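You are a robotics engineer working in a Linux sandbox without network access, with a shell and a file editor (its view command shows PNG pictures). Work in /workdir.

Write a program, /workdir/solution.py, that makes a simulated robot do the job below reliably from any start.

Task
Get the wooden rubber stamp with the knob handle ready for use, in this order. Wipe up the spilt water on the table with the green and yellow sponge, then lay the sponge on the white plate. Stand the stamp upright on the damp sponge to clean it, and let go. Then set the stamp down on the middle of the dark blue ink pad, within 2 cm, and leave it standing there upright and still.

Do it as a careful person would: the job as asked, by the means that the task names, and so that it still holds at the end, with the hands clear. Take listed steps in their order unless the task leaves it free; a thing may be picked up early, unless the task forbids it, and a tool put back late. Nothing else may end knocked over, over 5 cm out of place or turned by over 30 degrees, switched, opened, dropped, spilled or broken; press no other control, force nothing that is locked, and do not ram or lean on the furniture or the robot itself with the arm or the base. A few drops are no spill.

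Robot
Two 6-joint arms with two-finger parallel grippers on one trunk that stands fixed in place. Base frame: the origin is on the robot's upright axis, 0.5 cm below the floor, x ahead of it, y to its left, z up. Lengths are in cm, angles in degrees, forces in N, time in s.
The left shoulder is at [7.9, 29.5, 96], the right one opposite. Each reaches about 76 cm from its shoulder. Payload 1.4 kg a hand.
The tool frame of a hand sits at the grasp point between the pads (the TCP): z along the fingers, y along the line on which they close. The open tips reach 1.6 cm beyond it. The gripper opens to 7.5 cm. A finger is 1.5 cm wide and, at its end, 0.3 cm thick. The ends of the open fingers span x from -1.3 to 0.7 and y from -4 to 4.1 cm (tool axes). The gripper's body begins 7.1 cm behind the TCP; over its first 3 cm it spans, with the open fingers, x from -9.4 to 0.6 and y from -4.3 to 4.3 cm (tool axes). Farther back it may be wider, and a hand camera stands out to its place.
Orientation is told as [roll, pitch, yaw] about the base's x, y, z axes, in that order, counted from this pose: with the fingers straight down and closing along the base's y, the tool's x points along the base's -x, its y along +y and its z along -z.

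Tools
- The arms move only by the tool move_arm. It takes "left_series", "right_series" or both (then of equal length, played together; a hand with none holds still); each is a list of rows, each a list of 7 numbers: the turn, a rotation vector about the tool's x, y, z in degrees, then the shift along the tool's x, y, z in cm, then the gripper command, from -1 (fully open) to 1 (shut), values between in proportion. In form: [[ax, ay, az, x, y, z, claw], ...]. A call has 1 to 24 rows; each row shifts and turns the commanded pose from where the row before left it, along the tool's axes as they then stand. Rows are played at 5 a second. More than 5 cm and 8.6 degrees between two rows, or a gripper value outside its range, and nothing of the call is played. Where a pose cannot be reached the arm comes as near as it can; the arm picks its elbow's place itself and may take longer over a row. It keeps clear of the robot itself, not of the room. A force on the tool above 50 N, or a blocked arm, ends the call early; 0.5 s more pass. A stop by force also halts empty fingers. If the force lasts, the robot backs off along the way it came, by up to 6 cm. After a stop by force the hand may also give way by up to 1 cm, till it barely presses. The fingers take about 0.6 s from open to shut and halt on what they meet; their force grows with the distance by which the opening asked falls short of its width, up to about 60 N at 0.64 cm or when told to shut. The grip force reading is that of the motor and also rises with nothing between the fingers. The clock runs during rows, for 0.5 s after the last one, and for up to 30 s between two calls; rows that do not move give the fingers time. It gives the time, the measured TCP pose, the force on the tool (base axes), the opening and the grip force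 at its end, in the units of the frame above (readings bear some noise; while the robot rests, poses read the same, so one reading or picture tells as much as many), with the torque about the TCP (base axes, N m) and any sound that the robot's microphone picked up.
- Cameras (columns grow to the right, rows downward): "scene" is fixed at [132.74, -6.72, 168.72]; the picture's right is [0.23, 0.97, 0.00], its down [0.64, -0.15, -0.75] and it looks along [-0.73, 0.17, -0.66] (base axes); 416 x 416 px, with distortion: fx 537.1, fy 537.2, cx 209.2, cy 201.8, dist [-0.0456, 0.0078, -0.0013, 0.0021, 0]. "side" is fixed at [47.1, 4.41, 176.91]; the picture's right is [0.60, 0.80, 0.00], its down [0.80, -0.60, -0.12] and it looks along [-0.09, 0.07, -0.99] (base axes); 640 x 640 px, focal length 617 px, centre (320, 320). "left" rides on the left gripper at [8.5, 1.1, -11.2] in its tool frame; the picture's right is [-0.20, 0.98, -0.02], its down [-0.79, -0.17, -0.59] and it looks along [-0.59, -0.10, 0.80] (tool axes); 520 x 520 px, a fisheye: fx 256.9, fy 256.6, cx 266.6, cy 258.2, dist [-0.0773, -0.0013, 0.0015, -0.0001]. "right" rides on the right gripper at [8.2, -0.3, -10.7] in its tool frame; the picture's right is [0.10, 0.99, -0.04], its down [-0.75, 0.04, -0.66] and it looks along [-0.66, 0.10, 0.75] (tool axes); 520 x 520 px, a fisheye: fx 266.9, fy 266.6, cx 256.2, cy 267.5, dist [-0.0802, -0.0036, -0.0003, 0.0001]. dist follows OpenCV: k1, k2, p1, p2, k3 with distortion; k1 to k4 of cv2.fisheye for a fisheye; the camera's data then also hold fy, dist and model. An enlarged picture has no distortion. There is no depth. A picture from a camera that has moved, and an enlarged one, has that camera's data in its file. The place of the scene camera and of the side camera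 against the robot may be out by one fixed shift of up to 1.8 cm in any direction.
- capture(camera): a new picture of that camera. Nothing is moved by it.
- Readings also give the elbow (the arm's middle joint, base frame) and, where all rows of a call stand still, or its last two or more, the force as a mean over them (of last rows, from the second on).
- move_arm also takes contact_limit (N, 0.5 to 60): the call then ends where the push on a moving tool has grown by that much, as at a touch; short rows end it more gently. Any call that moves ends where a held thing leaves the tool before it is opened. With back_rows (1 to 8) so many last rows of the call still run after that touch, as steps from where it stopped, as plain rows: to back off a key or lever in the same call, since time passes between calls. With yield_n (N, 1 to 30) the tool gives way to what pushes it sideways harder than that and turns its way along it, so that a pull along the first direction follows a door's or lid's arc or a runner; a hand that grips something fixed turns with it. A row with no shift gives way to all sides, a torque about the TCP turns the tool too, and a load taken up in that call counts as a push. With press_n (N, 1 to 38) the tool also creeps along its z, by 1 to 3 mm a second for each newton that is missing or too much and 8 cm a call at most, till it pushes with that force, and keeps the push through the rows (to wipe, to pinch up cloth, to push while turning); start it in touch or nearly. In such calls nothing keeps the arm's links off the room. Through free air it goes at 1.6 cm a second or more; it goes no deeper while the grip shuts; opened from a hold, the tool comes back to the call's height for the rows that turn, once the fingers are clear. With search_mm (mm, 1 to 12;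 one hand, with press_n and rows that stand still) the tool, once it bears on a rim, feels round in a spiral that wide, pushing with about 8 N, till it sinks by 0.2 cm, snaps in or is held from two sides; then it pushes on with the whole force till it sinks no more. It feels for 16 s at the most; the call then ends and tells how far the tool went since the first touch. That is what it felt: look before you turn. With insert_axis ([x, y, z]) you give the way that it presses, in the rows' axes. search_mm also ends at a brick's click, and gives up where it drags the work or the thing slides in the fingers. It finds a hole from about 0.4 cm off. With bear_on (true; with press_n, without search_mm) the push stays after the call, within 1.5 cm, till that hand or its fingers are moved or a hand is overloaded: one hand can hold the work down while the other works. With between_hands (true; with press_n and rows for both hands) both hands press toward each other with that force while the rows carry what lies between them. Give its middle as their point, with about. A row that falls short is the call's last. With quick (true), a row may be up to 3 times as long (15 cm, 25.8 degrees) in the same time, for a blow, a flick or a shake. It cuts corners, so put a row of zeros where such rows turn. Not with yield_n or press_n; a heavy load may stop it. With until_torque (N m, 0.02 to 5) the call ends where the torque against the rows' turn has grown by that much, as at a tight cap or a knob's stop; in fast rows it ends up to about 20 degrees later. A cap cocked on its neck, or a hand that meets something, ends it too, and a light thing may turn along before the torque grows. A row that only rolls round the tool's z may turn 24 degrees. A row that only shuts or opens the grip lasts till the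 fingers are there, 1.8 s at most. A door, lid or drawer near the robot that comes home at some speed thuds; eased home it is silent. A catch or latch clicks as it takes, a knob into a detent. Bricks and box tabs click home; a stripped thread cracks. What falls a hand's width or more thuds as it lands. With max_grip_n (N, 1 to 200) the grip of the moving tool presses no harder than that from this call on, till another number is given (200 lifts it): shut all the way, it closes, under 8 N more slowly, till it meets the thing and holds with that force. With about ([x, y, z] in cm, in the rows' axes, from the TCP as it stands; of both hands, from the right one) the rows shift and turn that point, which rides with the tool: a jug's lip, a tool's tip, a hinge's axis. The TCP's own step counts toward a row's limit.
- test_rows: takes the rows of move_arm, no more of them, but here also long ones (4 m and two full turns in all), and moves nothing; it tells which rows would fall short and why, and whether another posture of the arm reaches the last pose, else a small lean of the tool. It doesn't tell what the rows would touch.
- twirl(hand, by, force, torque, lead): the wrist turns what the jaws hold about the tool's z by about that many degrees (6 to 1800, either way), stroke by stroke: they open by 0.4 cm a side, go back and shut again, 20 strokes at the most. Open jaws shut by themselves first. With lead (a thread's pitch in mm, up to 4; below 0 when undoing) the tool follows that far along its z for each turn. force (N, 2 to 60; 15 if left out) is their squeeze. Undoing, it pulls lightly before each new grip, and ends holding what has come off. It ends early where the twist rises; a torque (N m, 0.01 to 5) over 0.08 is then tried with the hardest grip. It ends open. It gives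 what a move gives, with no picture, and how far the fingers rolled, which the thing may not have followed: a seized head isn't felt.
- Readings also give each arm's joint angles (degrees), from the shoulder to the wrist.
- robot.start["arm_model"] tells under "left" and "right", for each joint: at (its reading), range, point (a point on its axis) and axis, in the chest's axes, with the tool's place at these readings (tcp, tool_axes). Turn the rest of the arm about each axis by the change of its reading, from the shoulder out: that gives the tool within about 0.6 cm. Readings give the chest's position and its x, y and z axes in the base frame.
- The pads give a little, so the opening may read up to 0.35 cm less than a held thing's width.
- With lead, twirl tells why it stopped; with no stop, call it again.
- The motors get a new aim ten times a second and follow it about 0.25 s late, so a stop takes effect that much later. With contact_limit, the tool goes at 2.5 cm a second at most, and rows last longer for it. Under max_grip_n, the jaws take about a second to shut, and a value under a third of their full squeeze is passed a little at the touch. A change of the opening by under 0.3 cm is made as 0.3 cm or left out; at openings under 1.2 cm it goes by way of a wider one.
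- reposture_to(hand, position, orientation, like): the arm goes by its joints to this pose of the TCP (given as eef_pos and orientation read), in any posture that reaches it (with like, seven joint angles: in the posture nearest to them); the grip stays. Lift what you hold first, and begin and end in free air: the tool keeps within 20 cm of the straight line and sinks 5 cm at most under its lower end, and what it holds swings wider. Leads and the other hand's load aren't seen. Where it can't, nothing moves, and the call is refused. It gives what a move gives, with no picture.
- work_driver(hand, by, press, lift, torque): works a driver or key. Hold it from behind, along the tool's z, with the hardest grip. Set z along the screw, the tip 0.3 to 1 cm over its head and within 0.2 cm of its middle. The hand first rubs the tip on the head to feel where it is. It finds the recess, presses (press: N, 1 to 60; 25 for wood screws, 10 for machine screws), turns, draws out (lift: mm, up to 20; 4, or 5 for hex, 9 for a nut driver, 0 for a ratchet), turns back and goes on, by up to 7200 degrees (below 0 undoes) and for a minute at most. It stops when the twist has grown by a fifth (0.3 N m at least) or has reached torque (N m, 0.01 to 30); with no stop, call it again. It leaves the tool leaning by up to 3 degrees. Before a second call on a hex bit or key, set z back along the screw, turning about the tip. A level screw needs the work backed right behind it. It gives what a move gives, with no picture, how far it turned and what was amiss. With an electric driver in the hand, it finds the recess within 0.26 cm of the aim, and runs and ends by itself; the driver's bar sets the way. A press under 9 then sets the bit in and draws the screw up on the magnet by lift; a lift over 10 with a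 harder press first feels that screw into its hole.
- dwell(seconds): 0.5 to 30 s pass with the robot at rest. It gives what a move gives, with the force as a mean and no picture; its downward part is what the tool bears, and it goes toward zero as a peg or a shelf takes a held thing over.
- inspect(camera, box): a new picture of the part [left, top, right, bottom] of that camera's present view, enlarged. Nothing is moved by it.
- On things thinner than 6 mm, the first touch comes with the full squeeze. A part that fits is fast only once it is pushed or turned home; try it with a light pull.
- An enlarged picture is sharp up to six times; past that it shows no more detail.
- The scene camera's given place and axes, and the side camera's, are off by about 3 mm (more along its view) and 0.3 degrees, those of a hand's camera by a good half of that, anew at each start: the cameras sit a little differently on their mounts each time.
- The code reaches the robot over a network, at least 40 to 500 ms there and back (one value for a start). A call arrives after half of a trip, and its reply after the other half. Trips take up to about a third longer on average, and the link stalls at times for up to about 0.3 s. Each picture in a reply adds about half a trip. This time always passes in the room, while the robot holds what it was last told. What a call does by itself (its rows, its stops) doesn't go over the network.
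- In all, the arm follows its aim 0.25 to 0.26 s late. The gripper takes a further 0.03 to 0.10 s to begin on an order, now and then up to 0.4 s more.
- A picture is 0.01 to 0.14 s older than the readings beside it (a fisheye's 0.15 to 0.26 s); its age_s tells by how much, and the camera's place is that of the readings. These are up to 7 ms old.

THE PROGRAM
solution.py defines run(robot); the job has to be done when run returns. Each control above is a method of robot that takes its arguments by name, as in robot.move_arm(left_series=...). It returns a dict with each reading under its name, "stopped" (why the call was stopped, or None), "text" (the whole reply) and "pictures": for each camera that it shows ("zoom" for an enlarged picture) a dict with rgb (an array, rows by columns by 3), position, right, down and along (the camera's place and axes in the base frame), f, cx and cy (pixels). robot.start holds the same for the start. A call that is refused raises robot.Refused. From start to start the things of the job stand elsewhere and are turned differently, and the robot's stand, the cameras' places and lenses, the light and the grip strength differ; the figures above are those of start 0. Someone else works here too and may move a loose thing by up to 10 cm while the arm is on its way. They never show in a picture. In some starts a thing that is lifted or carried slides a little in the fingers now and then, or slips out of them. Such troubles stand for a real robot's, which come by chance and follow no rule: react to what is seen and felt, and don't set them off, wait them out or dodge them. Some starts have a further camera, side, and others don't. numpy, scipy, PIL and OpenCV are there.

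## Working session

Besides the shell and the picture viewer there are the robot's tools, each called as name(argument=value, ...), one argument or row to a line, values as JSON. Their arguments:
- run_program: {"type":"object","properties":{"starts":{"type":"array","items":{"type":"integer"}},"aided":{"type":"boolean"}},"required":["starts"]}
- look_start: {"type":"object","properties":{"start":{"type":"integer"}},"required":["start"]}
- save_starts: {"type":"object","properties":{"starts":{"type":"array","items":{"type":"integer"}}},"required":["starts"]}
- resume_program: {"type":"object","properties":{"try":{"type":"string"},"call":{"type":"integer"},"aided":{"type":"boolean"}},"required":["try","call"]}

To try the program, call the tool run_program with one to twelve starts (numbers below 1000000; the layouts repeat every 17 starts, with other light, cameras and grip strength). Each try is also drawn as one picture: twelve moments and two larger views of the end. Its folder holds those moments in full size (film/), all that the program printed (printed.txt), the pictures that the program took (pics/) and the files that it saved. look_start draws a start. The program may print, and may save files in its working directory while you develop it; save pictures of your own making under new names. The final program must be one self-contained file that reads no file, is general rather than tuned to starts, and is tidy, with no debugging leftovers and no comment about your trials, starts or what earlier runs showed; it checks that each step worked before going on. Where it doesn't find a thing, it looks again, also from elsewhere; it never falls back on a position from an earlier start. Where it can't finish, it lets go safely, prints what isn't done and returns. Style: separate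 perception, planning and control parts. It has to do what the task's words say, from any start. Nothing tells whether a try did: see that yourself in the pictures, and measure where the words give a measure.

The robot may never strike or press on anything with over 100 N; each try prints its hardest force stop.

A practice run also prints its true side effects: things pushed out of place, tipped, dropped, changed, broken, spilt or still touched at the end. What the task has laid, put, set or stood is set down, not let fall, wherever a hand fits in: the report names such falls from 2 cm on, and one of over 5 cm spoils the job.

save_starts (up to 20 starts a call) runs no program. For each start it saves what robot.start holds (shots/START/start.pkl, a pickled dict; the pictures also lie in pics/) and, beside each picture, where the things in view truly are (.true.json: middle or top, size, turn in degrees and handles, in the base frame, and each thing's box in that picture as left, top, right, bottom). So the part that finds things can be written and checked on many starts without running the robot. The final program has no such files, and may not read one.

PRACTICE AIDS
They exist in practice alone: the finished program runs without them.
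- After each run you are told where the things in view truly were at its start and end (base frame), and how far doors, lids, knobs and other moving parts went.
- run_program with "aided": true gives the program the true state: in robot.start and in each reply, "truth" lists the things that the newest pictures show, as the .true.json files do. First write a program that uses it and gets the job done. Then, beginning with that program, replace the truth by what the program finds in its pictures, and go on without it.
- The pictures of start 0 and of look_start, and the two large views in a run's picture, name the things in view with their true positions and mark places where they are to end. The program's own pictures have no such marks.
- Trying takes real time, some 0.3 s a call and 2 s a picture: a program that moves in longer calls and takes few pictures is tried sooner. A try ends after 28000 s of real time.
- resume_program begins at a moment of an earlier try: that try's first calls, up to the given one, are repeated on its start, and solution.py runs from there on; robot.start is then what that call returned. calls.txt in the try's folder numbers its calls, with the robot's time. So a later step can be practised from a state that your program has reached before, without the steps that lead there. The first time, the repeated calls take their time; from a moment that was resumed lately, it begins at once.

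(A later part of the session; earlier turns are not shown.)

```bash
cd /workdir && sed -n 1,25p solution.py && sed -n 1000,1148p solution.py
```

```text
"""Wipe up the water, lay the sponge on the plate, clean the stamp on it and ink it.

Lengths are in cm and angles in degrees. Poses are 4 x 4 matrices in the base frame.

Perception finds the things by colour and fits their outlines in all cameras at once, which
also tells where the hand truly is. Planning picks hands, grasps and paths that are within
reach and clear. Control carries them out, looking again before and after every step.
"""

from contextlib import suppress
from functools import lru_cache
from itertools import product

import cv2
import numpy as np
from scipy.spatial import ConvexHull
from scipy.spatial.transform import Rotation


# ----------------------------------------------------------------------------
# Geometry
# ----------------------------------------------------------------------------

UP = np.array([0.0, 0.0, 1.0])

        self.fit(pictures, things, [table] + cameras + things, (1.5, 1.0, 0.5, 0.3, 0.2))
        self.table = table.place[2]
        for node in cameras + things:
            node.reset(node.pose)

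    def marks(self, pictures, chart):
        """For each picture and cell: the table's tone against that of the wood around it.

        Cells that a picture doesn't show are masked.
        """
        points, layers = chart.points(self.table), []
        for picture in pictures:
            tones, shown = chart.tones(picture, self.table)
            shown &= unit(picture.eye - points)[..., 2] > 0.35
            for solid, pose, margin in self.screens(picture, margin=0.5):
                back = inverse(pose)
                shown[shown] = ~solid.hides(apply(back, picture.eye), apply(back, points[shown]),
                                            margin)
            tones = local_mean(tones, shown, 0.2 / chart.cell)
            wood = shown & (abs(tint(tones) + 0.02) < 0.1) & (tones[..., 0] > -0.9)
            for _ in range(3):
                excess = tones - local_mean(tones, wood, 3 / chart.cell)
                wood &= wetness(excess) < 0.025
            layers.append(np.where(shown[..., None], excess, np.nan))
        return np.ma.masked_invalid(layers)

    def map_table(self, pictures):
        """Finds the bare table round the things, adding these pictures to the earlier ones.

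        Gives the points of the spilt water on it, and whether they are beyond doubt.
        """
        for picture, layer in zip(pictures, self.marks(pictures, ZONE)):
            eyes = [*self.surveys, tuple(picture.eye)]
            eye = next(eye for eye in eyes if np.linalg.norm(picture.eye - eye) < 5)
            self.surveys[eye] = np.ma.where(layer.mask, self.surveys.get(eye, layer), layer)
        layers = np.ma.stack(list(self.surveys.values()))
        places = np.array([t.place[:2] for t in self.standing()])
        remoteness = np.linalg.norm(ZONE.places - places.mean(0), axis=-1)
        water, score = find_puddle(layers, ZONE.cell, np.exp(-(remoteness / 50) ** 2))
        foreign = (abs(tint(layers)).min(0) > 0.07).filled(False) & ~grown(water, 3)
        self.clutter = distance_from(opened(foreign, 1)) * ZONE.cell
        corners = (np.vstack([places, ZONE.places[water]]) - ZONE.low)[:, ::-1] / ZONE.cell
        among = np.zeros(water.shape, np.uint8)
        cv2.fillConvexPoly(among, cv2.convexHull(np.int32(corners)), 1)
        self.outside = distance_from(among) * ZONE.cell
        self.bare = (self.outside < 14) & (self.clutter > 2) & ~water
        return ZONE.points(self.table)[water], score > 0.4

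    def water_left(self, pictures, puddle):
        """The wet points in and round the former puddle, and which of its own points are shown.

        What is darker than the wood but no bluer is a shadow; what is much darker stands in front.
        """
        chart = Chart(puddle.min(0) - 9, puddle.max(0) + 9, DROP_SIZE)
        layers = self.marks(pictures, chart)
        dark = (layers[..., 0] < -0.5).filled(False)
        layers[np.array([grown(mask, 0.75 / DROP_SIZE) for mask in dark])] = np.ma.masked
        signs = np.ma.minimum(wetness(layers), 2 * tint(layers))
        wet = (signs.mean(0) > 0.032) & (signs.min(0) > 0.013)
        points = chart.points(self.table)[opened(wet.filled(False), 1)]
        near = np.linalg.norm(points[:, None] - puddle, axis=-1).min(1) < 1.5
        return points[near], ~chart.read(np.ma.getmaskarray(wet), puddle)


def tint(tones):
    """How much bluer and less red than the wood a tone is, whatever the light."""
    return tones[..., 2] - tones[..., 1]


def wetness(tones):
    """Water makes the wood bluer or darker, or both; a sheen is bluish too, but lighter."""
    return tint(tones) - 0.35 * np.maximum(tones[..., 0], -0.13)


def local_mean(values, valid, sigma):
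    return blur(values * valid[..., None], sigma) / (blur(valid, sigma)[..., None] + 1e-3)


def grown(mask, radius):
    return cv2.dilate(np.uint8(mask), disc(radius)) > 0


def opened(mask, radius):
    """The mask without its parts that are narrower than that radius."""
    return cv2.morphologyEx(np.uint8(mask), cv2.MORPH_OPEN, disc(radius)) > 0


def distance_from(mask):
    return np.minimum(cv2.distanceTransform(np.uint8(mask == 0), cv2.DIST_L2, 5), 500)


def patches(values, thresholds, radius):
    """The connected areas, nowhere narrower than that radius, above each of the thresholds."""
    for threshold in thresholds:
        count, labels = cv2.connectedComponents(np.uint8(opened(values > threshold, radius)))
        yield from (labels == label for label in range(1, count))


def rim_contrast(layers, patch, cell):
    """The step in wetness that most layers show nearly all round the patch's rim.

    Only what lies on the table shows in the same place from everywhere, so a single view counts
    for little.
    """
    outer = grown(patch, 1 / cell) & ~patch
    inner, steps = patch & grown(outer, 1 / cell), []
    for layer in layers:
        known, tones = ~np.ma.getmaskarray(layer)[..., 0], layer.filled(0)
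        shown = inner & known & grown(outer & known, 1 / cell)
        if shown.sum() > inner.sum() / 2:
            within, beyond = (local_mean(tones, rim & known, 0.7 / cell) for rim in (inner, outer))
            steps.append(np.percentile(wetness(within - beyond)[shown], 20))
    steps = np.sort(np.minimum(steps or [0], 0.06))
    return steps[len(steps) // 3] * (1 if len(steps) > 1 else 0.3)


def find_puddle(layers, cell, likelihood):
    """The even, roundish, sharp-edged patch that looks most like water, and its score."""
    excess = layers.mean(0)
    known, excess = ~np.ma.getmaskarray(excess)[..., 0], excess.filled(0)
    options = [(np.zeros(known.shape, bool), 0.2)]
    for patch in patches(wetness(excess), (0.06, 0.035, 0.02), 1 / cell):
        area = patch.sum() * cell ** 2
        shore = grown(patch, 1.5 / cell) & ~grown(patch, 0.5 / cell) & known
        if not (8 < area < 150 and shore.any()):
            continue
        tone = np.median(excess[patch], 0) - np.median(excess[shore], 0)
        narrow, wide = np.sqrt(np.linalg.eigvalsh(np.cov(np.nonzero(patch))))
        if -0.02 < tint(tone) < 0.2 and -0.4 < tone[0] < 0.2 and wide < 2.5 * narrow:
            unevenness = np.ptp(np.percentile(excess[patch][:, 0], [10, 90]))
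            options.append((patch, rim_contrast(layers, patch, cell) * min(area, 25)
                            * likelihood[patch].mean() * np.exp(-(unevenness / 0.3) ** 4)))
    return max(options, key=lambda option: option[1])


# ----------------------------------------------------------------------------
# Planning
# ----------------------------------------------------------------------------

OPEN, NARROW = 7.5, 4.8  # the narrow opening fits round a fallen stamp between other things
HOVER = 2.5  # how high a held thing is carried over what lies below it
TIP_GAP = 0.8  # how far the fingertips stay above the sponge's underside
KNOB_IN_HAND = np.array([-0.6, 0.0, -0.3])
FINGERTIPS = grid((-1.3, 0.7), [0], [1.6])
RELAY_COST = 4.0  # of setting a thing down to take it anew
YAWS = np.arange(-180, 180, 10)
SPINS = np.array([level(0, yaw) for yaw in YAWS])
```

```bash
cd /workdir && sed -n 1148,1527p solution.py
```

```text
class Trouble(Exception):
    """A step can't be done."""


class Mishap(Trouble):
    """One try at a step went wrong; another may follow."""


class NoWay(Mishap):
    """No pose or path was found."""


def skin(points, spacing):
    """Points spread over the convex body with these corners."""
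    hull = ConvexHull(points)
    shares = np.array([(a, b, 12 - a - b) for a in range(13) for b in range(13 - a)]) / 12
    spread = np.vstack([points, *(shares @ hull.points[hull.simplices])])
    return spread[np.unique(np.floor(spread / spacing), axis=0, return_index=True)[1]]


def hand_skin(arm, opening):
    """Points spread over the hand, whose fingers' roots count as one block."""
    one, other, *roots, body, motor = (solid.points for solid in gripper_shape(round(opening, 1)))
    block = skin(np.vstack(roots), 2.5)
    return np.vstack([skin(one, 2), skin(other, 2), block[block[:, 2] > -5.5], *roots,
                      skin(body, 4.5), skin(motor, 4.5), arm.housing, grid((1, 4), [0], [-12])])


def box_distance(points, low, high):
    beyond = np.maximum(low - points, points - high)
    return np.linalg.norm(np.maximum(beyond, 0), axis=-1) + np.minimum(beyond.max(-1), 0)


def line_distance(points, a, b):
    share = np.clip(np.sum((points - a) * (b - a), -1) / np.sum((b - a) ** 2, -1), 0, 1)
    return np.linalg.norm(points - a - share[..., None] * (b - a), axis=-1)


def carried(poses, points):
    """The points as each of the poses carries them."""
    poses = np.asarray(poses)
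    return points @ poses[:, :3, :3].transpose(0, 2, 1) + poses[:, None, :3, 3]


def tool_axes(yaw, tilt):
    """Fingers that lean from straight down by tilt, toward the direction yaw."""
    return turn([0, 0, yaw]) @ turn([0, -tilt, 0]) @ FINGERS_DOWN


def backed_off(pose, distance):
    """The pose from which the open hand comes in, and to which it withdraws."""
    return shifted(pose, distance * unit(UP - 0.6 * pose[:3, 2]))


def pressing(arm, pose):
    """The aim with which the arm, the softer the farther it reaches, bears down with a few N."""
    reach = np.linalg.norm((pose[:3, 3] - arm.kinematics.base)[:2])
    return shifted(pose, -(0.9 + (reach / 55) ** 2) * UP)


def droop(load):
    """How much lower than thought a load may hang, if the pictures don't show how it is held."""
    return 0 if load.sure else 3.5


def touchdown(load, goal):
    """The tool's pose that sets the load down at the goal.

    Rather than lay the hand very flat, it leaves a part of the load's lean to settle by itself.
    """
    lean = turn_vector(load.pose[:3, :3] @ goal[:3, :3].T)
    tools = [frame(goal[:3, 3], turn(share * lean) @ goal[:3, :3]) @ inverse(load.local)
             for share in (0, 0.25, 0.5)]
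    return min(tools, key=lambda tool: max(180 - tilt_of(tool), 60))


def lookout(arm, heading=-10, reach=15):
    """A pose high up from which the hand camera sees the table; by default the parking pose."""
    base = arm.kinematics.base + arm.error[6:]
    inward = -np.sign(base[1])
    return frame(base + turn([0, 0, inward * heading]) @ [reach, 0, 8],
                 tool_axes(inward * (heading + 25), 22))


def stances(thing):
    """Poses in which the thing may rest over the origin: its proper one and, last, its present."""
    flipped = thing.name == "sponge" and tilt_of(thing.pose) > 90
    turns = [turn([180 * flipped, 0, 0])]
    if thing.fallen:
        turns.append(thing.pose[:3, :3])
    return [frame([*-(axes @ thing.middle)[:2], -(thing.points @ axes[2]).min()], axes)
            for axes in turns]


def grasps(thing, stance):
    """Grips (tool poses in the thing's frame) for that stance, and how little each is liked.

    A shallow grip takes the sponge nearer to one end, for reach, or a fallen stamp higher up.
    """
    axis, knob = stance[:3, 2], apply(stance, UP * KNOB_HEIGHT)
    if thing.name == "sponge":
        choices = [*product((0, 180), (-12, 0, 10, 20, 28, 35, 40, 45), [0]),
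                   *product((0, 180), (45, 50, 55), [2])]
    elif axis[2] > 0.99:
        choices = product(YAWS, (0, 10, 20, 30, 38, 45, 50, 55, 60, 65, 72), [0])
    else:
        headings = np.degrees(np.arctan2(axis[1], axis[0])) + np.array([0, 20, -20, 40, -40])
        choices = product([*headings, *headings + 180], range(-30, 51, 10), (0.8, 1.4))
    grips, dislike = [], []
    for yaw, tilt, shallowness in choices:
        axes = tool_axes(yaw, tilt)
        reach = -(FINGERTIPS @ axes[2]).min()
        if thing.name == "sponge":
            place = turn([0, 0, yaw]) @ [-shallowness, 0, TIP_GAP + reach]
            dislike.append(((tilt - 8) / 25) ** 2 + 2.5 * shallowness)
        else:
            place = knob - axes @ KNOB_IN_HAND
            place[2] = max(place[2], knob[2] - 2 + shallowness + reach)
            slant = np.degrees(np.arccos(np.clip(-axes[:, 2] @ axis, -1, 1)))
            askew = axes[:, 1] @ axis
            dislike.append(((slant - 15) / 30) ** 2 + 20 * askew ** 2 + 5 * shallowness
                           + max(tilt - 65, 0))
        grips.append(inverse(stance) @ frame(place, axes))
    return np.array(grips), np.array(dislike)


class Planner:
    """Chooses poses and paths for one arm in the world as it now stands."""

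    def __init__(self, world, arm):
        self.world, self.arm = world, arm
        self.other = next(other for other in world.arms.values() if other is not arm)
        self.open_hand = hand_skin(arm, OPEN)
        self.narrow_hand = hand_skin(arm, NARROW - 0.8)  # its fingers may brush what lies beside

    def room(self, points, ignore=None, parked=True):
        """The points' distance from the things, the shelf and the other arm, parked or as it is."""
        distances = [box_distance(points - self.arm.error[6:], *SHELF) - 0.7]
        for thing in self.world.standing():
            if thing is ignore:
                continue
            local = apply(inverse(thing.pose), points)
            if thing.name == "plate":
                beyond = np.hypot(local[..., 0], local[..., 1]) - PLATE_RADIUS * thing.scale
                above = local[..., 2] - np.interp(beyond, (-5, 0), (0, PLATE_HEIGHT))
                distances.append(box_distance(np.stack([beyond, above], -1), -20, 0))
            else:
                distances += [box_distance(local, part.points.min(0), part.points.max(0))
                              for part in thing.parts]
        angles = self.other.solve([lookout(self.other)])[0][0] if parked else self.other.angles
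        spine, local = self.other.spine(angles), apply(inverse(self.other.pose_at(angles)), points)
        distances += [line_distance(points, a, b) - 6 for a, b in zip(spine, spine[1:])]
        distances += [box_distance(local, *box) - 1 for box in HAND_BOXES]
        return np.min(distances, 0)

    def spare(self, poses):
        """The degrees left till a joint is at its end or the hand is too near the arm's root."""
        angles, spare = self.arm.solve(poses)
        near = (spare > -5) & (poses[:, 0, 3] < SHELF[1, 0] + 25)
        tools, places, _ = self.arm.kinematics.forward(angles[near])
        points, (foot, shoulder, elbow) = carried(tools, self.open_hand), places[:3, :, None]
        room = np.min([box_distance(points, *SHELF) - 2.2,
                       line_distance(points, foot - 5 * UP, shoulder) - 5.8,
                       line_distance(points, shoulder, elbow) - 4.5], (0, 2))
        spare[near] = np.minimum(spare[near], 6 * room)
        return spare

    def strain(self, poses):
        """How awkward the poses are for the joints; infinite out of reach."""
        angles = self.arm.solve(poses)[0]
        spare = np.minimum(self.spare(poses), self.spare(frame(HOVER * UP) @ poses) + 1.5)
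        cost = ((np.maximum(14 - spare, 0) / 6) ** 2 + ((angles[:, 4] - 90) / 35) ** 2
                + (angles[:, 5] / 90) ** 2)
        return np.where(spare > 3, cost, np.inf)

    def crowding(self, poses, points, ignore):
        """How near the poses bring these points to anything; infinite where they touch."""
        points = carried(poses, points)
        room = self.room(points, ignore).min(1)
        low = points[..., 2] < self.world.table + 4
        clutter = np.where(low, ZONE.read(self.world.clutter, points), 9).min(1)
        cost = np.interp(room, (0.4, 0.9, 1.5, 2.5), (12, 3, 1, 0), left=np.inf)
        return cost + np.maximum(1.5 - clutter, 0)

    def cost(self, poses, thing):
        """The cost of handling the thing with the tool in each of the poses."""
        poses = np.round(poses, 4)
        hand = self.narrow_hand if thing and thing.fallen else self.open_hand
        distinct, back = np.unique(poses.reshape(-1, 4, 4), axis=0, return_inverse=True)
        cost = self.strain(distinct)
        height = carried(distinct, hand[hand[:, 2] < -3])[..., 2].min(1) - self.world.table
        cost += np.where(height > 0.8, np.maximum(2.5 - height, 0) ** 2, np.inf)
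        fine = np.isfinite(cost)
        if fine.any():
            cost[fine] += self.crowding(distinct[fine], hand, thing)
        return cost[back.ravel()].reshape(poses.shape[:-2])

    def free_spot(self, thing):
        """A free place on the table that is handy for both arms."""
        points = ZONE.points(self.world.table)[::4, ::4].reshape(-1, 3)
        radius = np.linalg.norm(thing.points - thing.middle, axis=1).max()
        room = np.minimum(self.room(points, thing), ZONE.read(self.world.clutter, points))
        cost = (np.maximum(radius + 4 - room, 0) ** 2 + ZONE.read(self.world.outside, points)
                + np.maximum(SHELF[1, 0] + 15 - points[:, 0], 0))
        for arm in (self.arm, self.other):
            cost += ((np.linalg.norm((points - arm.kinematics.base)[:, :2], axis=1) - 44) / 6) ** 2
        return points[cost.argmin()]

    def stroke(self, sponge, grip, water):
        """The cost of the best stroke across the water, and the sponge's poses along it."""
        options, stance = [], stances(sponge)[0]
        for spin, way in product(SPINS[::2], (0, 1)):
            axes = spin[:3, :3]
            low, high = (water @ axes).min(0), (water @ axes).max(0)
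            middle, half = axes @ (low + high) / 2, np.maximum((high - low) / 2, 2.5)
            missed = max(half[1 - way] + 1.3 - SPONGE_SIZE[1 - way] / 2, 0)
            for before, after in ((2, 2), (3, 0), (0, 3), (0, 0)):
                stroke = [frame(middle + reach * axes[:, way], axes) @ stance
                          for reach in (-half[way] - before, 0, half[way] + after)]
                options.append((stroke, (2.5 + 4 * missed) * missed + 0.3 * (4 - before - after)))
        poses, cost = map(np.array, zip(*options))
        cost = cost + self.rubbing(sponge, grip, poses)
        return cost.min(), poses[cost.argmin()]

    def rubbing(self, sponge, grip, strokes):
        """The cost of each stroke, given by the sponge's poses at its start, middle and end."""
        cost = self.cost(strokes @ grip, sponge).max(1)
        fine = np.isfinite(cost)
        if fine.any():
            crowding = self.crowding(np.vstack(strokes[fine]), skin(sponge.points, 2), sponge)
            cost[fine] += crowding.reshape(-1, 3).max(1)
        return cost

    def zigzag(self, sponge, grip, stroke):
        """The tool's poses to and fro along the stroke and, if there is room, beside it."""
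        aside = unit(np.cross(UP, stroke[-1, :3, 3] - stroke[0, :3, 3]))
        lanes = np.array([frame(shift * aside) @ stroke for shift in (0, 1.3, -1.3)])
        cost = self.rubbing(sponge, grip, lanes)
        lanes[cost > cost[0] + 1] = stroke
        return [stroke[0] @ grip] + [lane[end] @ grip for lane in lanes for end in (-1, 0)]

    def grasping(self, thing, poses, stance, stops):
        """The grips, and for each pose and grip the cost of taking the thing to its best stop."""
        grips, dislike = grasps(thing, stance)
        onward = self.placing(thing, grips, stops).min(1)
        return grips, dislike + onward + self.cost(poses[:, None] @ grips, thing)

    def placing(self, thing, grips, stops):
        """For each grip and stop: the cost of setting the thing down there, and of the rest."""
        return self.cost(stops.poses @ grips[:, None], thing) + stops.rest

    def grasp(self, thing, stops, work):
        """The cost of the best grip, with that of the work to be done with each, and that grip."""
        grips, (cost,) = self.grasping(thing, thing.pose[None], stances(thing)[-1], stops)
        cost += work + 0.3 * self.cost([backed_off(thing.pose @ grip, 4) for grip in grips], thing)
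        return cost.min(), grips[cost.argmin()]

    def push(self, sponge):
        """The cost of the best push that tips the sponge off its edge, and its two end poses."""
        options, yaw = [], yaw_of(sponge.pose)
        foot = np.array([*sponge.centre[:2], sponge.lowest])
        for side, heading, tilt in product((-1, 1), (0, 180), (0, 15, 30, 45)):
            way = 5 * side * unit(sponge.pose[:3, 2] * [1, 1, 0])
            landing = apply(level(foot + way, yaw), skin(sponge.points, 2))
            room = min(self.room(landing, sponge).min(),
                       ZONE.read(self.world.clutter, landing).min())
            start = frame(foot + SPONGE_SIZE[1] * UP, tool_axes(yaw + heading, tilt))
            poses = [start, shifted(start, way + 0.5 * UP)]
            options.append((self.cost(poses, sponge).max() + 3 * max(2 - room, 0) + side, poses))
        return min(options, key=lambda option: option[0])

    def viewpoint(self, points, load):
        """The tool's pose from which the hand camera sees these points best."""
        screens = [(solid, np.eye(4)) for solid in self.arm.gripper()]
        posture = frame(15 * UP, tool_axes(0, 30))
        if load:
            screens += [(part, inverse(load.local)) for part in load.parts]
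            posture = frame(HOVER * UP) @ stances(load)[-1] @ inverse(load.local)
        places = np.vstack([ring(radius, self.world.table, 12) for radius in (3, 9, 13, 17)])
        places[:, :2] += points.mean(0)[:2]
        poses = np.vstack([frame(place) @ SPINS[::3] @ posture for place in places])
        camera, local = self.arm.camera.local, carried(np.linalg.inv(poses), points[::4])
        rays = unit(local - camera[:3, 3])
        shown = (rays @ camera[:3, 2] > 0.6) & (np.sum(rays * poses[:, None, 2, :3], -1) < -0.42)
        for solid, back in screens:
            shown[shown] = ~solid.hides(apply(back, camera[:3, 3]), apply(back, local[shown]), 0.7)
        cost = self.cost(poses, load) + 30 * (1 - shown.mean(1))
        if load:
            cost += self.crowding(poses @ load.local, skin(load.points, 2), load)
        if cost.min() > 30:
            raise NoWay(f"the {self.arm.side} hand can't get a view")
        return poses[cost.argmin()]

    def routes(self, goal, load=None):
        """Paths of true poses to the goal, round or over what stands in the way; the best first."""
        arm, start = self.arm, self.arm.hand.pose
        points = hand_skin(arm, arm.opening)
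        if load:
            hanging = shifted(load.local, -droop(load) * start[2, :3])
            points = np.vstack([points, apply(hanging, skin(load.points, 2))])
        change = arm.solve([goal])[0][0] - arm.angles
        way = goal[:3, 3] - start[:3, 3]
        count = int(max(np.linalg.norm(way) / 1.5, abs(change).max() / 4)) + 2
        shares = np.linspace(0, 1, count)[:, None]
        swept = arm.pose_at(arm.angles + shares * change)
        straight = start[:3, 3] + shares * way
        aside = np.sin(np.pi * shares) * unit(np.cross(UP, way))
        detours = [straight + bulge * aside for bulge in (0, 5, -5, 10, -10, 16, -16)]
        options = []
        for places in [swept[:, :3, 3]] + detours:
            path = swept.copy()
            path[:, :3, 3] = places
            lifts = self.lifts(path, points, load)
            if lifts is None:
                continue
            path[:, 2, 3] += lifts
            path = np.array([*between(start, path[0], 1), *path[1:], *between(path[-1], goal, 1)])
            spare = self.spare(path)
            if spare.min() < min(0.5, spare[0] - 0.5):
                continue
            cost = (np.linalg.norm(np.diff(path[:, :3, 3], axis=0), axis=1).sum()
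                    + (4 if load else 1) * lifts.max() + max(8 - spare.min(), 0))
            if load:
                cost += 0.5 * np.maximum(4 - ZONE.read(self.world.clutter, places), 0).sum()
            options.append((cost, path))
        return [path for _, path in sorted(options, key=lambda option: option[0])]

    def lifts(self, path, points, load):
        """How far to raise each pose of the path: an empty hand stays high, a load just clear."""
        points = carried(path, points)
        height = points[..., 2].min(1) - self.world.table
        room = self.room(points, parked=False).min(1)
        steps = np.arange(len(path))

        def demand(values, wanted):
            """What is wanted, less what the path's own ends lack of it."""
            from_ends = np.minimum(values[0] + 0.7 * steps, values[-1] + 0.7 * steps[::-1])
            return np.minimum(wanted, from_ends)

        lifts = demand(height, HOVER if load else np.maximum(height, STAMP_HEIGHT + 1)) - height
        lifts[[0, -1]] = 0
        needed = demand(room, 2.0) - 0.01
        for _ in range(30):
            tight = self.room(points + lifts[:, None, None] * UP, parked=False).min(1) < needed
            if not tight.any():
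                return np.max(lifts - abs(steps - steps[:, None]), 1)
            lifts = lifts + 0.7 * tight
        return None


class Stops:
    """The poses in which a thing may be set down, with the cost of the rest of its way.

    Those on the support come first; the others lie on the table, to change the grip or hand.
    Without a support, the table is where the way ends.
    """

    def __init__(self, planners, thing, support):
        spot, proper = planners[0].free_spot(thing), stances(thing)[0]
        self.point = support.top if support else spot
        nearer = self.point - 0.8 * unit(self.point * [1, 1, 0])
        self.poses = np.vstack([frame(point) @ SPINS @ proper for point in (self.point, nearer)])
        self.rest = np.repeat([0.0, 3.0], len(SPINS))
        self.on_support = len(self.poses) if support else 0
        for stance in stances(thing):
            poses = frame(spot) @ SPINS @ stance
            rest = np.min([p.grasping(thing, poses, stance, self)[1] for p in planners], (0, 2))
            self.poses = np.vstack([self.poses, poses])
            self.rest = np.r_[self.rest, RELAY_COST + rest]


# ----------------------------------------------------------------------------
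# Control: one arm
# ----------------------------------------------------------------------------

MAX_ROWS = 24
GRIP_WIDTH = {"sponge": 5.0, "stamp": 0.0}
```

```bash
cd /workdir && sed -n 1527,2048p solution.py
```

```text
def claw(width):
    return 1 - 2 * width / OPEN


class Hand:
    """Moves one arm and its gripper to true poses."""

    def __init__(self, robot, world, arm):
        self.robot, self.world, self.arm = robot, world, arm
        self.planner = Planner(world, arm)
        self.aim, self.width = arm.read_pose, OPEN  # as last commanded

    @property
    def pose(self):
        return self.arm.hand.pose

    @property
    def lag(self):
        """How far the tool has stayed above its command."""
        return self.arm.read_pose[2, 3] - self.aim[2, 3]

    @property
    def load(self):
        return next((t for t in self.world.things.values() if t.parent is self.arm.hand), None)

    @property
    def feels_load(self):
        return self.arm.opening > 0.8 and self.arm.squeeze > 1.5

    def aimed_angles(self):
        return self.arm.kinematics.solve(self.aim[None], 0)[0][0]

    def rows(self, aims):
        """The rows that lead from the present command through these."""
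        steps = [inverse(a) @ b for a, b in zip([self.aim, *aims], aims)]
        return [[*turn_vector(step[:3, :3]), *step[:3, 3], claw(self.width)] for step in steps]

    def series(self, rows):
        return {f"{self.arm.side}_series": np.array(rows).tolist()}

    def send(self, rows):
        """Plays the rows; tells whether they ran to their end.

        A soft thing can be reported lost while the fingers still hold it, which is no mishap.
        """
        reply = self.robot.move_arm(**self.series(rows))
        self.world.take_readings(reply)
        for row in rows:
            self.aim = self.aim @ frame(row[3:6], turn(row[:3]))
        short = "out of reach" in reply["text"] or gap(self.aim, self.arm.read_pose)[0] > 8
        if reply["stopped"] or short:
            self.aim = self.arm.read_pose
            if "left the tool" not in (reply["stopped"] or ""):
                raise Mishap(reply["stopped"] or f"the {self.arm.side} hand has fallen short")
        if self.load and self.width < OPEN and not self.feels_load:
            raise Mishap(f"the {self.load.name} has slipped")
        return not reply["stopped"]

    def play(self, angles):
        """Moves through these joint angles, one set to a row."""
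        ahead = list(self.arm.kinematics.forward(angles)[0])
        while ahead:
            aims = [self.aim]
            for aim in ahead:
                aims += between(aims[-1], aim, 4.5, 8)
            rows = self.rows(aims[1:])
            if all(self.send(rows[k:k + MAX_ROWS]) for k in range(0, len(rows), MAX_ROWS)):
                return
            ahead = ahead[np.argmin([sum(gap(aim, self.aim)) for aim in ahead]) + 1:]

    def follow(self, path, pace):
        """Moves along the poses at up to pace cm a row; each call starts and ends gently."""
        path = [self.pose, *path]
        times = np.cumsum([0] + [max(gap(a, b) / np.array([pace, 2.8 * pace])) + 1e-6
                                 for a, b in zip(path, path[1:])])
        angles = self.arm.solve(path)[0]
        fading = np.maximum(1 - times / min(times[-1], 2), 0)
        angles += np.outer(fading, self.aimed_angles() - angles[0])
        halts = np.linspace(0, times[-1], int(times[-1] / (MAX_ROWS - 4)) + 2)
        for begin, end in zip(halts, halts[1:]):
            ramp = np.minimum(np.arange(int(end - begin) + 3) + 1, 3)
            speed = np.minimum(ramp, ramp[::-1])
            marks = begin + (end - begin) * np.cumsum(speed) / speed.sum()
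            self.play(np.column_stack([np.interp(marks, times, joint) for joint in angles.T]))

    def move(self, goal, pace=1.2):
        """Moves straight toward the goal, as far as the arm can."""
        path = np.array([self.pose] + between(self.pose, goal, 1, 3))
        spare = self.planner.spare(path)
        self.follow(path[np.minimum.accumulate(spare) >= min(0, spare[0])], pace)

    def travel(self, goal):
        """Takes the best route that the robot, too, finds within its reach."""
        sag = np.clip(-self.lag - 1, 0, 1) if self.load else 0
        for route in self.planner.routes(goal, self.load):
            path = frame(sag * UP) @ route
            samples = path[np.linspace(0, len(path) - 1, MAX_ROWS + 1)[1:].astype(int)]
            aims = self.arm.kinematics.forward(self.arm.solve(samples)[0])[0]
            if "fall short" not in self.robot.test_rows(**self.series(self.rows(aims)))["text"]:
                self.follow(path, 1.8 if self.load else 2.8)
                return
        raise NoWay(f"the {self.arm.side} hand has no clear path")

    def creep(self, goal, tolerance=0.25):
        """Closes in on a goal nearby, making up for the joints' friction."""
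        wanted = self.arm.solve([goal])[0][0]
        for _ in range(6):
            distance, swing = gap(self.pose, goal)
            if distance < tolerance and swing < 2.5:
                return
            if gap(self.aim, self.arm.read_pose)[0] > 2.5:
                break
            shares = np.linspace(0, 0.9, int(max(distance / 0.5, swing / 3)) + 3)[1:]
            self.play(self.aimed_angles() + np.outer(shares, wanted - self.arm.angles))
        if gap(self.pose, goal)[0] > 0.7:
            raise Mishap(f"the {self.arm.side} hand is held up")

    def raise_aim(self, height):
        count = int(abs(height)) + 2
        self.send([[0, 0, 0, *self.aim[2, :3] * height / count, claw(self.width)]] * count)

    def lower(self, height):
        """Goes straight down till the load bears, as is expected with the tool at that height."""
        for _ in range(20):
            before = self.pose[2, 3]
            step = np.clip(before - height, 0.3, 0.8)
            self.raise_aim(-step)
            above, stalled = self.pose[2, 3] - height, before - self.pose[2, 3] < 0.4 * step
            if above < -0.5 or (stalled and (above < 0.3 and self.lag > 0.3 or self.lag > 1.5)):
                return

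    def grip(self, width):
        """Brings the fingers slowly to that opening."""
        self.width = width
        for count in (7, 3, 3, 3, 3, 3):
            widths = np.linspace(np.clip(self.arm.opening, 0, OPEN), width, count)[1:]
            with suppress(Mishap):
                if self.send([[0] * 6 + [claw(w)] for w in widths]):
                    return
        raise Mishap(f"the {self.arm.side} fingers are held up")

    def park(self):
        rest = lookout(self.arm)
        if gap(self.pose, rest)[0] > 4:
            self.travel(rest)


# ----------------------------------------------------------------------------
# Control: the job
# ----------------------------------------------------------------------------

TRIES = 10  # rounds that a step may take
LEEWAY = {"plate": 2.5, "sponge": 2.2, "pad": 1.4}  # how far from the middle a thing may rest
DRY_AREA, STAIN_AREA = 0.5, 6.0  # square cm
SIDE_GAP = 0.45  # how far off their middle the sponge still fits between the open fingers


class Job:
    """The steps of the job. Each makes one try, and tells whether it has seen its work done."""

    def __init__(self, robot):
        self.robot = robot
        self.world = World(robot.start)
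        self.plate, self.pad, self.sponge, self.stamp = self.world.things.values()
        self.hands = [Hand(robot, self.world, arm) for arm in self.world.arms.values()]
        self.planners = [hand.planner for hand in self.hands]
        self.puddle = self.water = np.zeros((0, 3))

    # Looking

    def capture(self, name):
        return self.world.picture(name, self.robot.capture(camera=name)["pictures"][name])

    def enlarge(self, name, picture, points):
        """Enlarged pictures round those of the points that the picture covers."""
        size, zooms = np.array(picture.rgb.shape[1::-1]), []
        for point in points:
            if picture.covers(picture.pixels(point)):
                half = min(12 * picture.density(point), size.min() / 2 - 1)
                pixel = np.clip(picture.pixels(point), half, size - 1 - half)
                box = np.r_[pixel - half, pixel + half].astype(int).tolist()
                data = self.robot.inspect(camera=name, box=box)["pictures"]["zoom"]
                zooms.append(self.world.picture(name, data, picture.wood))
        return zooms

    def look(self, hands, *points):
        """Updates the world from the fixed cameras, enlarged at the points, and these hands'."""
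        pictures = []
        for name in self.world.fixed:
            picture = self.capture(name)
            pictures += [picture] + self.enlarge(name, picture, points)
        pictures += [self.capture(hand.arm.side) for hand in hands]
        self.world.update(pictures)
        return pictures

    def views(self, *areas):
        """Looks from one place after another, for as long as the caller asks for more.

        The areas, which are arrays of points, get a closer look first.
        """
        middles = [area.mean(0) for area in areas]
        yield self.look(self.hands, *middles)
        for hand, area in product(sorted(self.hands, key=lambda hand: not hand.load), areas):
            with suppress(NoWay):
                hand.travel(hand.planner.viewpoint(area, hand.load))
                yield self.look(self.hands, *middles)
                self.clear()
        for hand in self.hands:
            if hand.load:
                self.carry(hand, None)
                yield self.look(self.hands, *middles)
        for hand in self.hands:
            for heading, reach in () if hand.load else ((20, 34), (50, 25)):
                with suppress(NoWay):
                    hand.travel(lookout(hand.arm, heading, reach))
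                    yield self.look(self.hands, *middles)
            self.clear()

    def find(self, *things):
        """Parks the empty hands and makes sure of where the things are."""
        self.clear()
        views = self.views(*(apply(t.pose, t.points) for t in things if not (t.sure or t.parent)))
        while missing := [t.name for t in things if not (t.sure or t.parent)]:
            if next(views, None) is None:
                raise Trouble(f"I can't find the {' or the '.join(missing)}")
        self.clear()
        if any(thing.on_edge for thing in things):
            raise Mishap("the sponge stands on its edge")

    def watch(self, hand):
        """Looks how the load sits in the hand."""
        self.look([hand], hand.load.centre)
        if not hand.load.sure:
            raise Mishap(f"I can't see how the {hand.load.name} sits in the fingers")

    # Handling

    def clear(self):
        for hand in self.hands:
            if not hand.load:
                hand.park()

    def take(self, thing, support, work=(0, 0)):
        """Gives the hand that holds the thing, picking it up first if need be.

        work tells, for each hand and grip, the cost of what is to be done on the way.
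        """
        for hand in self.hands:
            if hand.load is thing:
                return hand
            if hand.load:
                self.put_aside(hand)
        stops, planned = Stops(self.planners, thing, support), thing.pose
        plans = [(*hand.planner.grasp(thing, stops, costs), hand)
                 for hand, costs in zip(self.hands, work)]
        cost, grip, hand = min(plans, key=lambda plan: plan[0])
        if not np.isfinite(cost):
            raise Mishap(f"no hand can take the {thing.name} to its place")
        for go, distance in ((hand.travel, 7), (hand.move, 3.2)):
            go(backed_off(thing.pose @ grip, distance))
            self.look([hand], thing.centre)
            shift, swing = gap(thing.pose, planned)
            if not thing.sure or shift > 1.5 or swing > 15:
                raise Mishap(f"the {thing.name} isn't where it was")
        if thing.fallen:
            hand.grip(NARROW)
        for distance, tolerance in ((2.8, 0.25), (1.4, 0.35)):
            hand.creep(backed_off(thing.pose @ grip, distance), tolerance)
        if thing is self.sponge:
            self.look([hand], thing.centre)
            if not thing.sure or abs(apply(inverse(hand.pose), thing.top)[1]) > SIDE_GAP:
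                raise Mishap("the sponge isn't between the fingers")
        hand.creep(thing.pose @ grip, 0.22)
        hand.grip(GRIP_WIDTH[thing.name])
        self.world.hold(thing, hand.arm, inverse(hand.pose) @ thing.pose)
        if not hand.feels_load:
            raise Mishap(f"the fingers have missed the {thing.name}")
        self.lift(hand)
        self.watch(hand)
        return hand

    def lift(self, hand):
        """Raises the load clear of what it stood on."""
        thing = hand.load
        for _ in range(3):
            ground = self.world.ground(thing.name, apply(thing.pose, thing.points))
            lack = ground + HOVER + droop(thing) - thing.lowest
            if lack < 1:
                return
            hand.raise_aim(lack + max(hand.lag + 1, 0))

    def carry(self, hand, support):
        """Brings the load over its next stop; gives that, and whether it is on the support."""
        thing, grip = hand.load, inverse(hand.load.local)
        stops = Stops(self.planners, thing, support)
        (cost,) = hand.planner.placing(thing, grip[None], stops)
        if not np.isfinite(cost.min()):
            self.put_aside(hand, here=support is None)
            raise Mishap(f"the {thing.name} can't be brought on as it was held")
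        goal = stops.poses[cost.argmin()]
        hand.travel(shifted(goal @ grip, (HOVER + droop(thing)) * UP))
        return goal, cost.argmin() < stops.on_support

    def set_down(self, hand, support):
        """Sets the load down on the support, or on the table on its way there."""
        thing = hand.load
        goal, arrived = self.carry(hand, support)
        before = support.top if arrived else None
        self.watch(hand)
        if arrived:
            if not support.sure or np.linalg.norm(support.top - before) > 1.5:
                raise Mishap(f"the {support.name} isn't where it was")
            goal = shifted(goal, support.top - before)
        tool = touchdown(thing, goal)
        if gap(hand.pose, tool)[1] > 12:
            raise Mishap(f"the {thing.name} has turned in the fingers")
        hand.move(shifted(tool, 1.2 * UP))
        hand.creep(shifted(tool, 0.8 * UP), 0.35)
        hand.lower(tool[2, 3])
        self.watch(hand)
        if arrived and not (support.sure and thing.rests_on(support.top, LEEWAY[support.name])):
            raise Mishap(f"the {thing.name} doesn't sit well on the {support.name}")
        self.let_go(hand)
        hand.park()

    def put_aside(self, hand, here=False):
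        """Sets the load down on a free part of the table, or else by feel right where it is."""
        with suppress(Mishap):
            if not here:
                self.set_down(hand, None)
        if hand.load:
            hand.lower(self.world.table + 2.2)
            self.let_go(hand)

    def let_go(self, hand):
        """Opens the fingers and draws them clear."""
        if hand.feels_load and hand.lag > 0.8:
            hand.raise_aim(hand.lag - 0.3)
        if hand.load:
            hand.grip(OPEN)
            self.world.release(hand.load)
        if hand.pose[2, 3] < self.world.table + 16:
            hand.move(backed_off(hand.pose, 7))
        if hand.width < OPEN:
            hand.grip(OPEN)

    def lay_flat(self):
        """Tips the sponge off its edge with a finger."""
        self.clear()
        before = self.sponge.centre
        plans = [(*hand.planner.push(self.sponge), hand) for hand in self.hands if not hand.load]
        cost, (start, end), hand = min(plans, key=lambda plan: plan[0])
        if not np.isfinite(cost):
            raise Mishap("no hand can lay the sponge flat")
        hand.travel(backed_off(start, 4))
        self.look([hand], before)
        if not self.sponge.sure or np.linalg.norm(self.sponge.centre - before) > 1:
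            raise Mishap("the sponge isn't where it was")
        hand.creep(start, 0.5)
        hand.move(end, 0.5)
        self.let_go(hand)
        self.sponge.sure = False

    def recover(self):
        """Gets into the clear after a mishap, keeping what is still held, and looks round."""
        self.world.take_readings(self.robot.dwell(seconds=0.5))
        for hand in self.hands:
            if hand.load and hand.feels_load:
                self.lift(hand)
            else:
                self.let_go(hand)
        self.look(self.hands, *(hand.load.centre for hand in self.hands if hand.load))
        for hand in self.hands:
            if hand.load and not hand.load.sure:
                self.put_aside(hand)
        if self.sponge.on_edge and self.sponge.sure:
            self.lay_flat()

    def give_up(self):
        """Sets down what is held and parks the arms."""
        for hand in self.hands:
            with suppress(Trouble, self.robot.Refused):
                if hand.load:
                    self.put_aside(hand)
            with suppress(Trouble, self.robot.Refused):
                self.let_go(hand)
                hand.park()

    # Steps

    def persist(self, step):
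        """Repeats the step till it has worked."""
        mishap = None
        for _ in range(TRIES):
            try:
                if mishap:
                    self.recover()
                mishap = None
                if step():
                    return
            except Mishap as error:
                mishap = error
                print(f"Trying again: {mishap}")
        raise Trouble(mishap or "it didn't work out in several tries")

    def take_bearings(self):
        """Measures the table's height and the hands' true poses before anything moves."""
        world = self.world
        pictures = {name: self.capture(name) for name in world.cameras}
        for thing, name in product(world.things.values(), world.fixed):
            if not thing.known:
                world.search(thing, [pictures[name]], WORK_AREA)
        if not world.standing():
            self.clear()
            return False
        places, fixed = [thing.centre for thing in world.standing()], []
        for name in world.fixed:
            fixed += [pictures[name]] + self.enlarge(name, pictures[name], places)
        world.calibrate(fixed)
        world.update(list(pictures.values()))
        return True

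    def survey(self):
        """Finds all the things and the water, with the arms out of the way."""
        self.clear()
        for pictures in self.views():
            self.puddle, certain = self.world.map_table(pictures)
            missing = [thing.name for thing in self.world.things.values() if not thing.sure]
            if certain and not missing:
                break
        if missing or not len(self.puddle):
            raise Trouble(f"I can't find the {' or the '.join(missing) or 'water'}")
        self.water = self.puddle
        return True

    def wipe(self):
        """Rubs the sponge to and fro over the water, takes it away and looks at the table."""
        self.find(self.sponge, self.plate)
        grips, _ = grasps(self.sponge, stances(self.sponge)[0])
        for water in (self.water, self.puddle):
            work = np.array([[planner.stroke(self.sponge, grip, water)[0] for grip in grips]
                             for planner in self.planners])
            if np.isfinite(work.min()):
                break
        else:
            self.make_room()
            return False
        hand = self.take(self.sponge, self.plate, np.minimum(work, work.min() + 3 * RELAY_COST))
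        cost, stroke = hand.planner.stroke(self.sponge, inverse(self.sponge.local), water)
        if not np.isfinite(cost):
            self.set_down(hand, None)
            return False
        hand.travel(shifted(stroke[0] @ inverse(self.sponge.local), HOVER * UP))
        self.watch(hand)
        if gap(self.sponge.pose, stroke[0])[1] > 12:
            raise Mishap("the sponge has turned in the fingers")
        for goal in hand.planner.zigzag(self.sponge, inverse(self.sponge.local), stroke):
            hand.move(pressing(hand.arm, goal), 1.0)
        self.lift(hand)
        self.watch(hand)
        self.carry(hand, self.plate)
        return self.table_is_dry()

    def make_room(self):
        """Sets the stamp aside, if it is what keeps the sponge from the water."""
        if np.linalg.norm(self.stamp.place - self.water.mean(0)) > 20:
            raise Mishap("no hand can get the sponge to the water")
        self.find(self.stamp)
        self.put_aside(self.take(self.stamp, None))

    def table_is_dry(self):
        """Looks for water that is left. A small mark that outlasts a wipe of its own is a stain."""
        shown = np.zeros(len(self.puddle), bool)
        for pictures in self.views(self.puddle):
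            left, in_view = self.world.water_left(pictures, self.puddle)
            shown |= in_view
            unchanged = self.water is not self.puddle and len(left) > len(self.water) / 2
            if len(left) * DROP_SIZE ** 2 > (STAIN_AREA if unchanged else DRY_AREA):
                self.water = left
                return False
            if shown.mean() > 0.95:
                break
        if shown.mean() < 0.5:
            raise Trouble("I can't see whether the table is dry")
        return True

    def bring(self, thing, support):
        """Takes the thing a stop farther, unless it is seen resting on the support by itself."""
        self.find(thing, support)
        if thing.parent is None and thing.rests_on(support.top, LEEWAY[support.name]):
            return True
        self.set_down(self.take(thing, support), support)
        return False

    def check(self):
        """Sees that everything still holds a moment later, with the hands clear."""
        self.robot.dwell(seconds=1)
        self.look(self.hands, self.stamp.centre)
        return self.bring(self.sponge, self.plate) and self.bring(self.stamp, self.pad)


def run(robot):
    """Does the job step by step; where a step fails, lets go safely and tells what is left."""
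    job = Job(robot)
    steps = {
        "measure the table": job.take_bearings,
        "find the things and the water": job.survey,
        "wipe up the water": job.wipe,
        "lay the sponge on the plate": lambda: job.bring(job.sponge, job.plate),
        "stand the stamp on the sponge": lambda: job.bring(job.stamp, job.sponge),
        "stand the stamp on the ink pad": lambda: job.bring(job.stamp, job.pad),
        "check the result": job.check,
    }
    for index, step in enumerate(steps.values()):
        try:
            job.persist(step)
        except (Trouble, robot.Refused) as trouble:
            job.give_up()
            print(f"Stopped: {trouble}. Not done: {', '.join(list(steps)[index:])}.")
            return
    print("Done: the table is dry, the sponge is on the plate and the stamp stands on the ink pad.")
```

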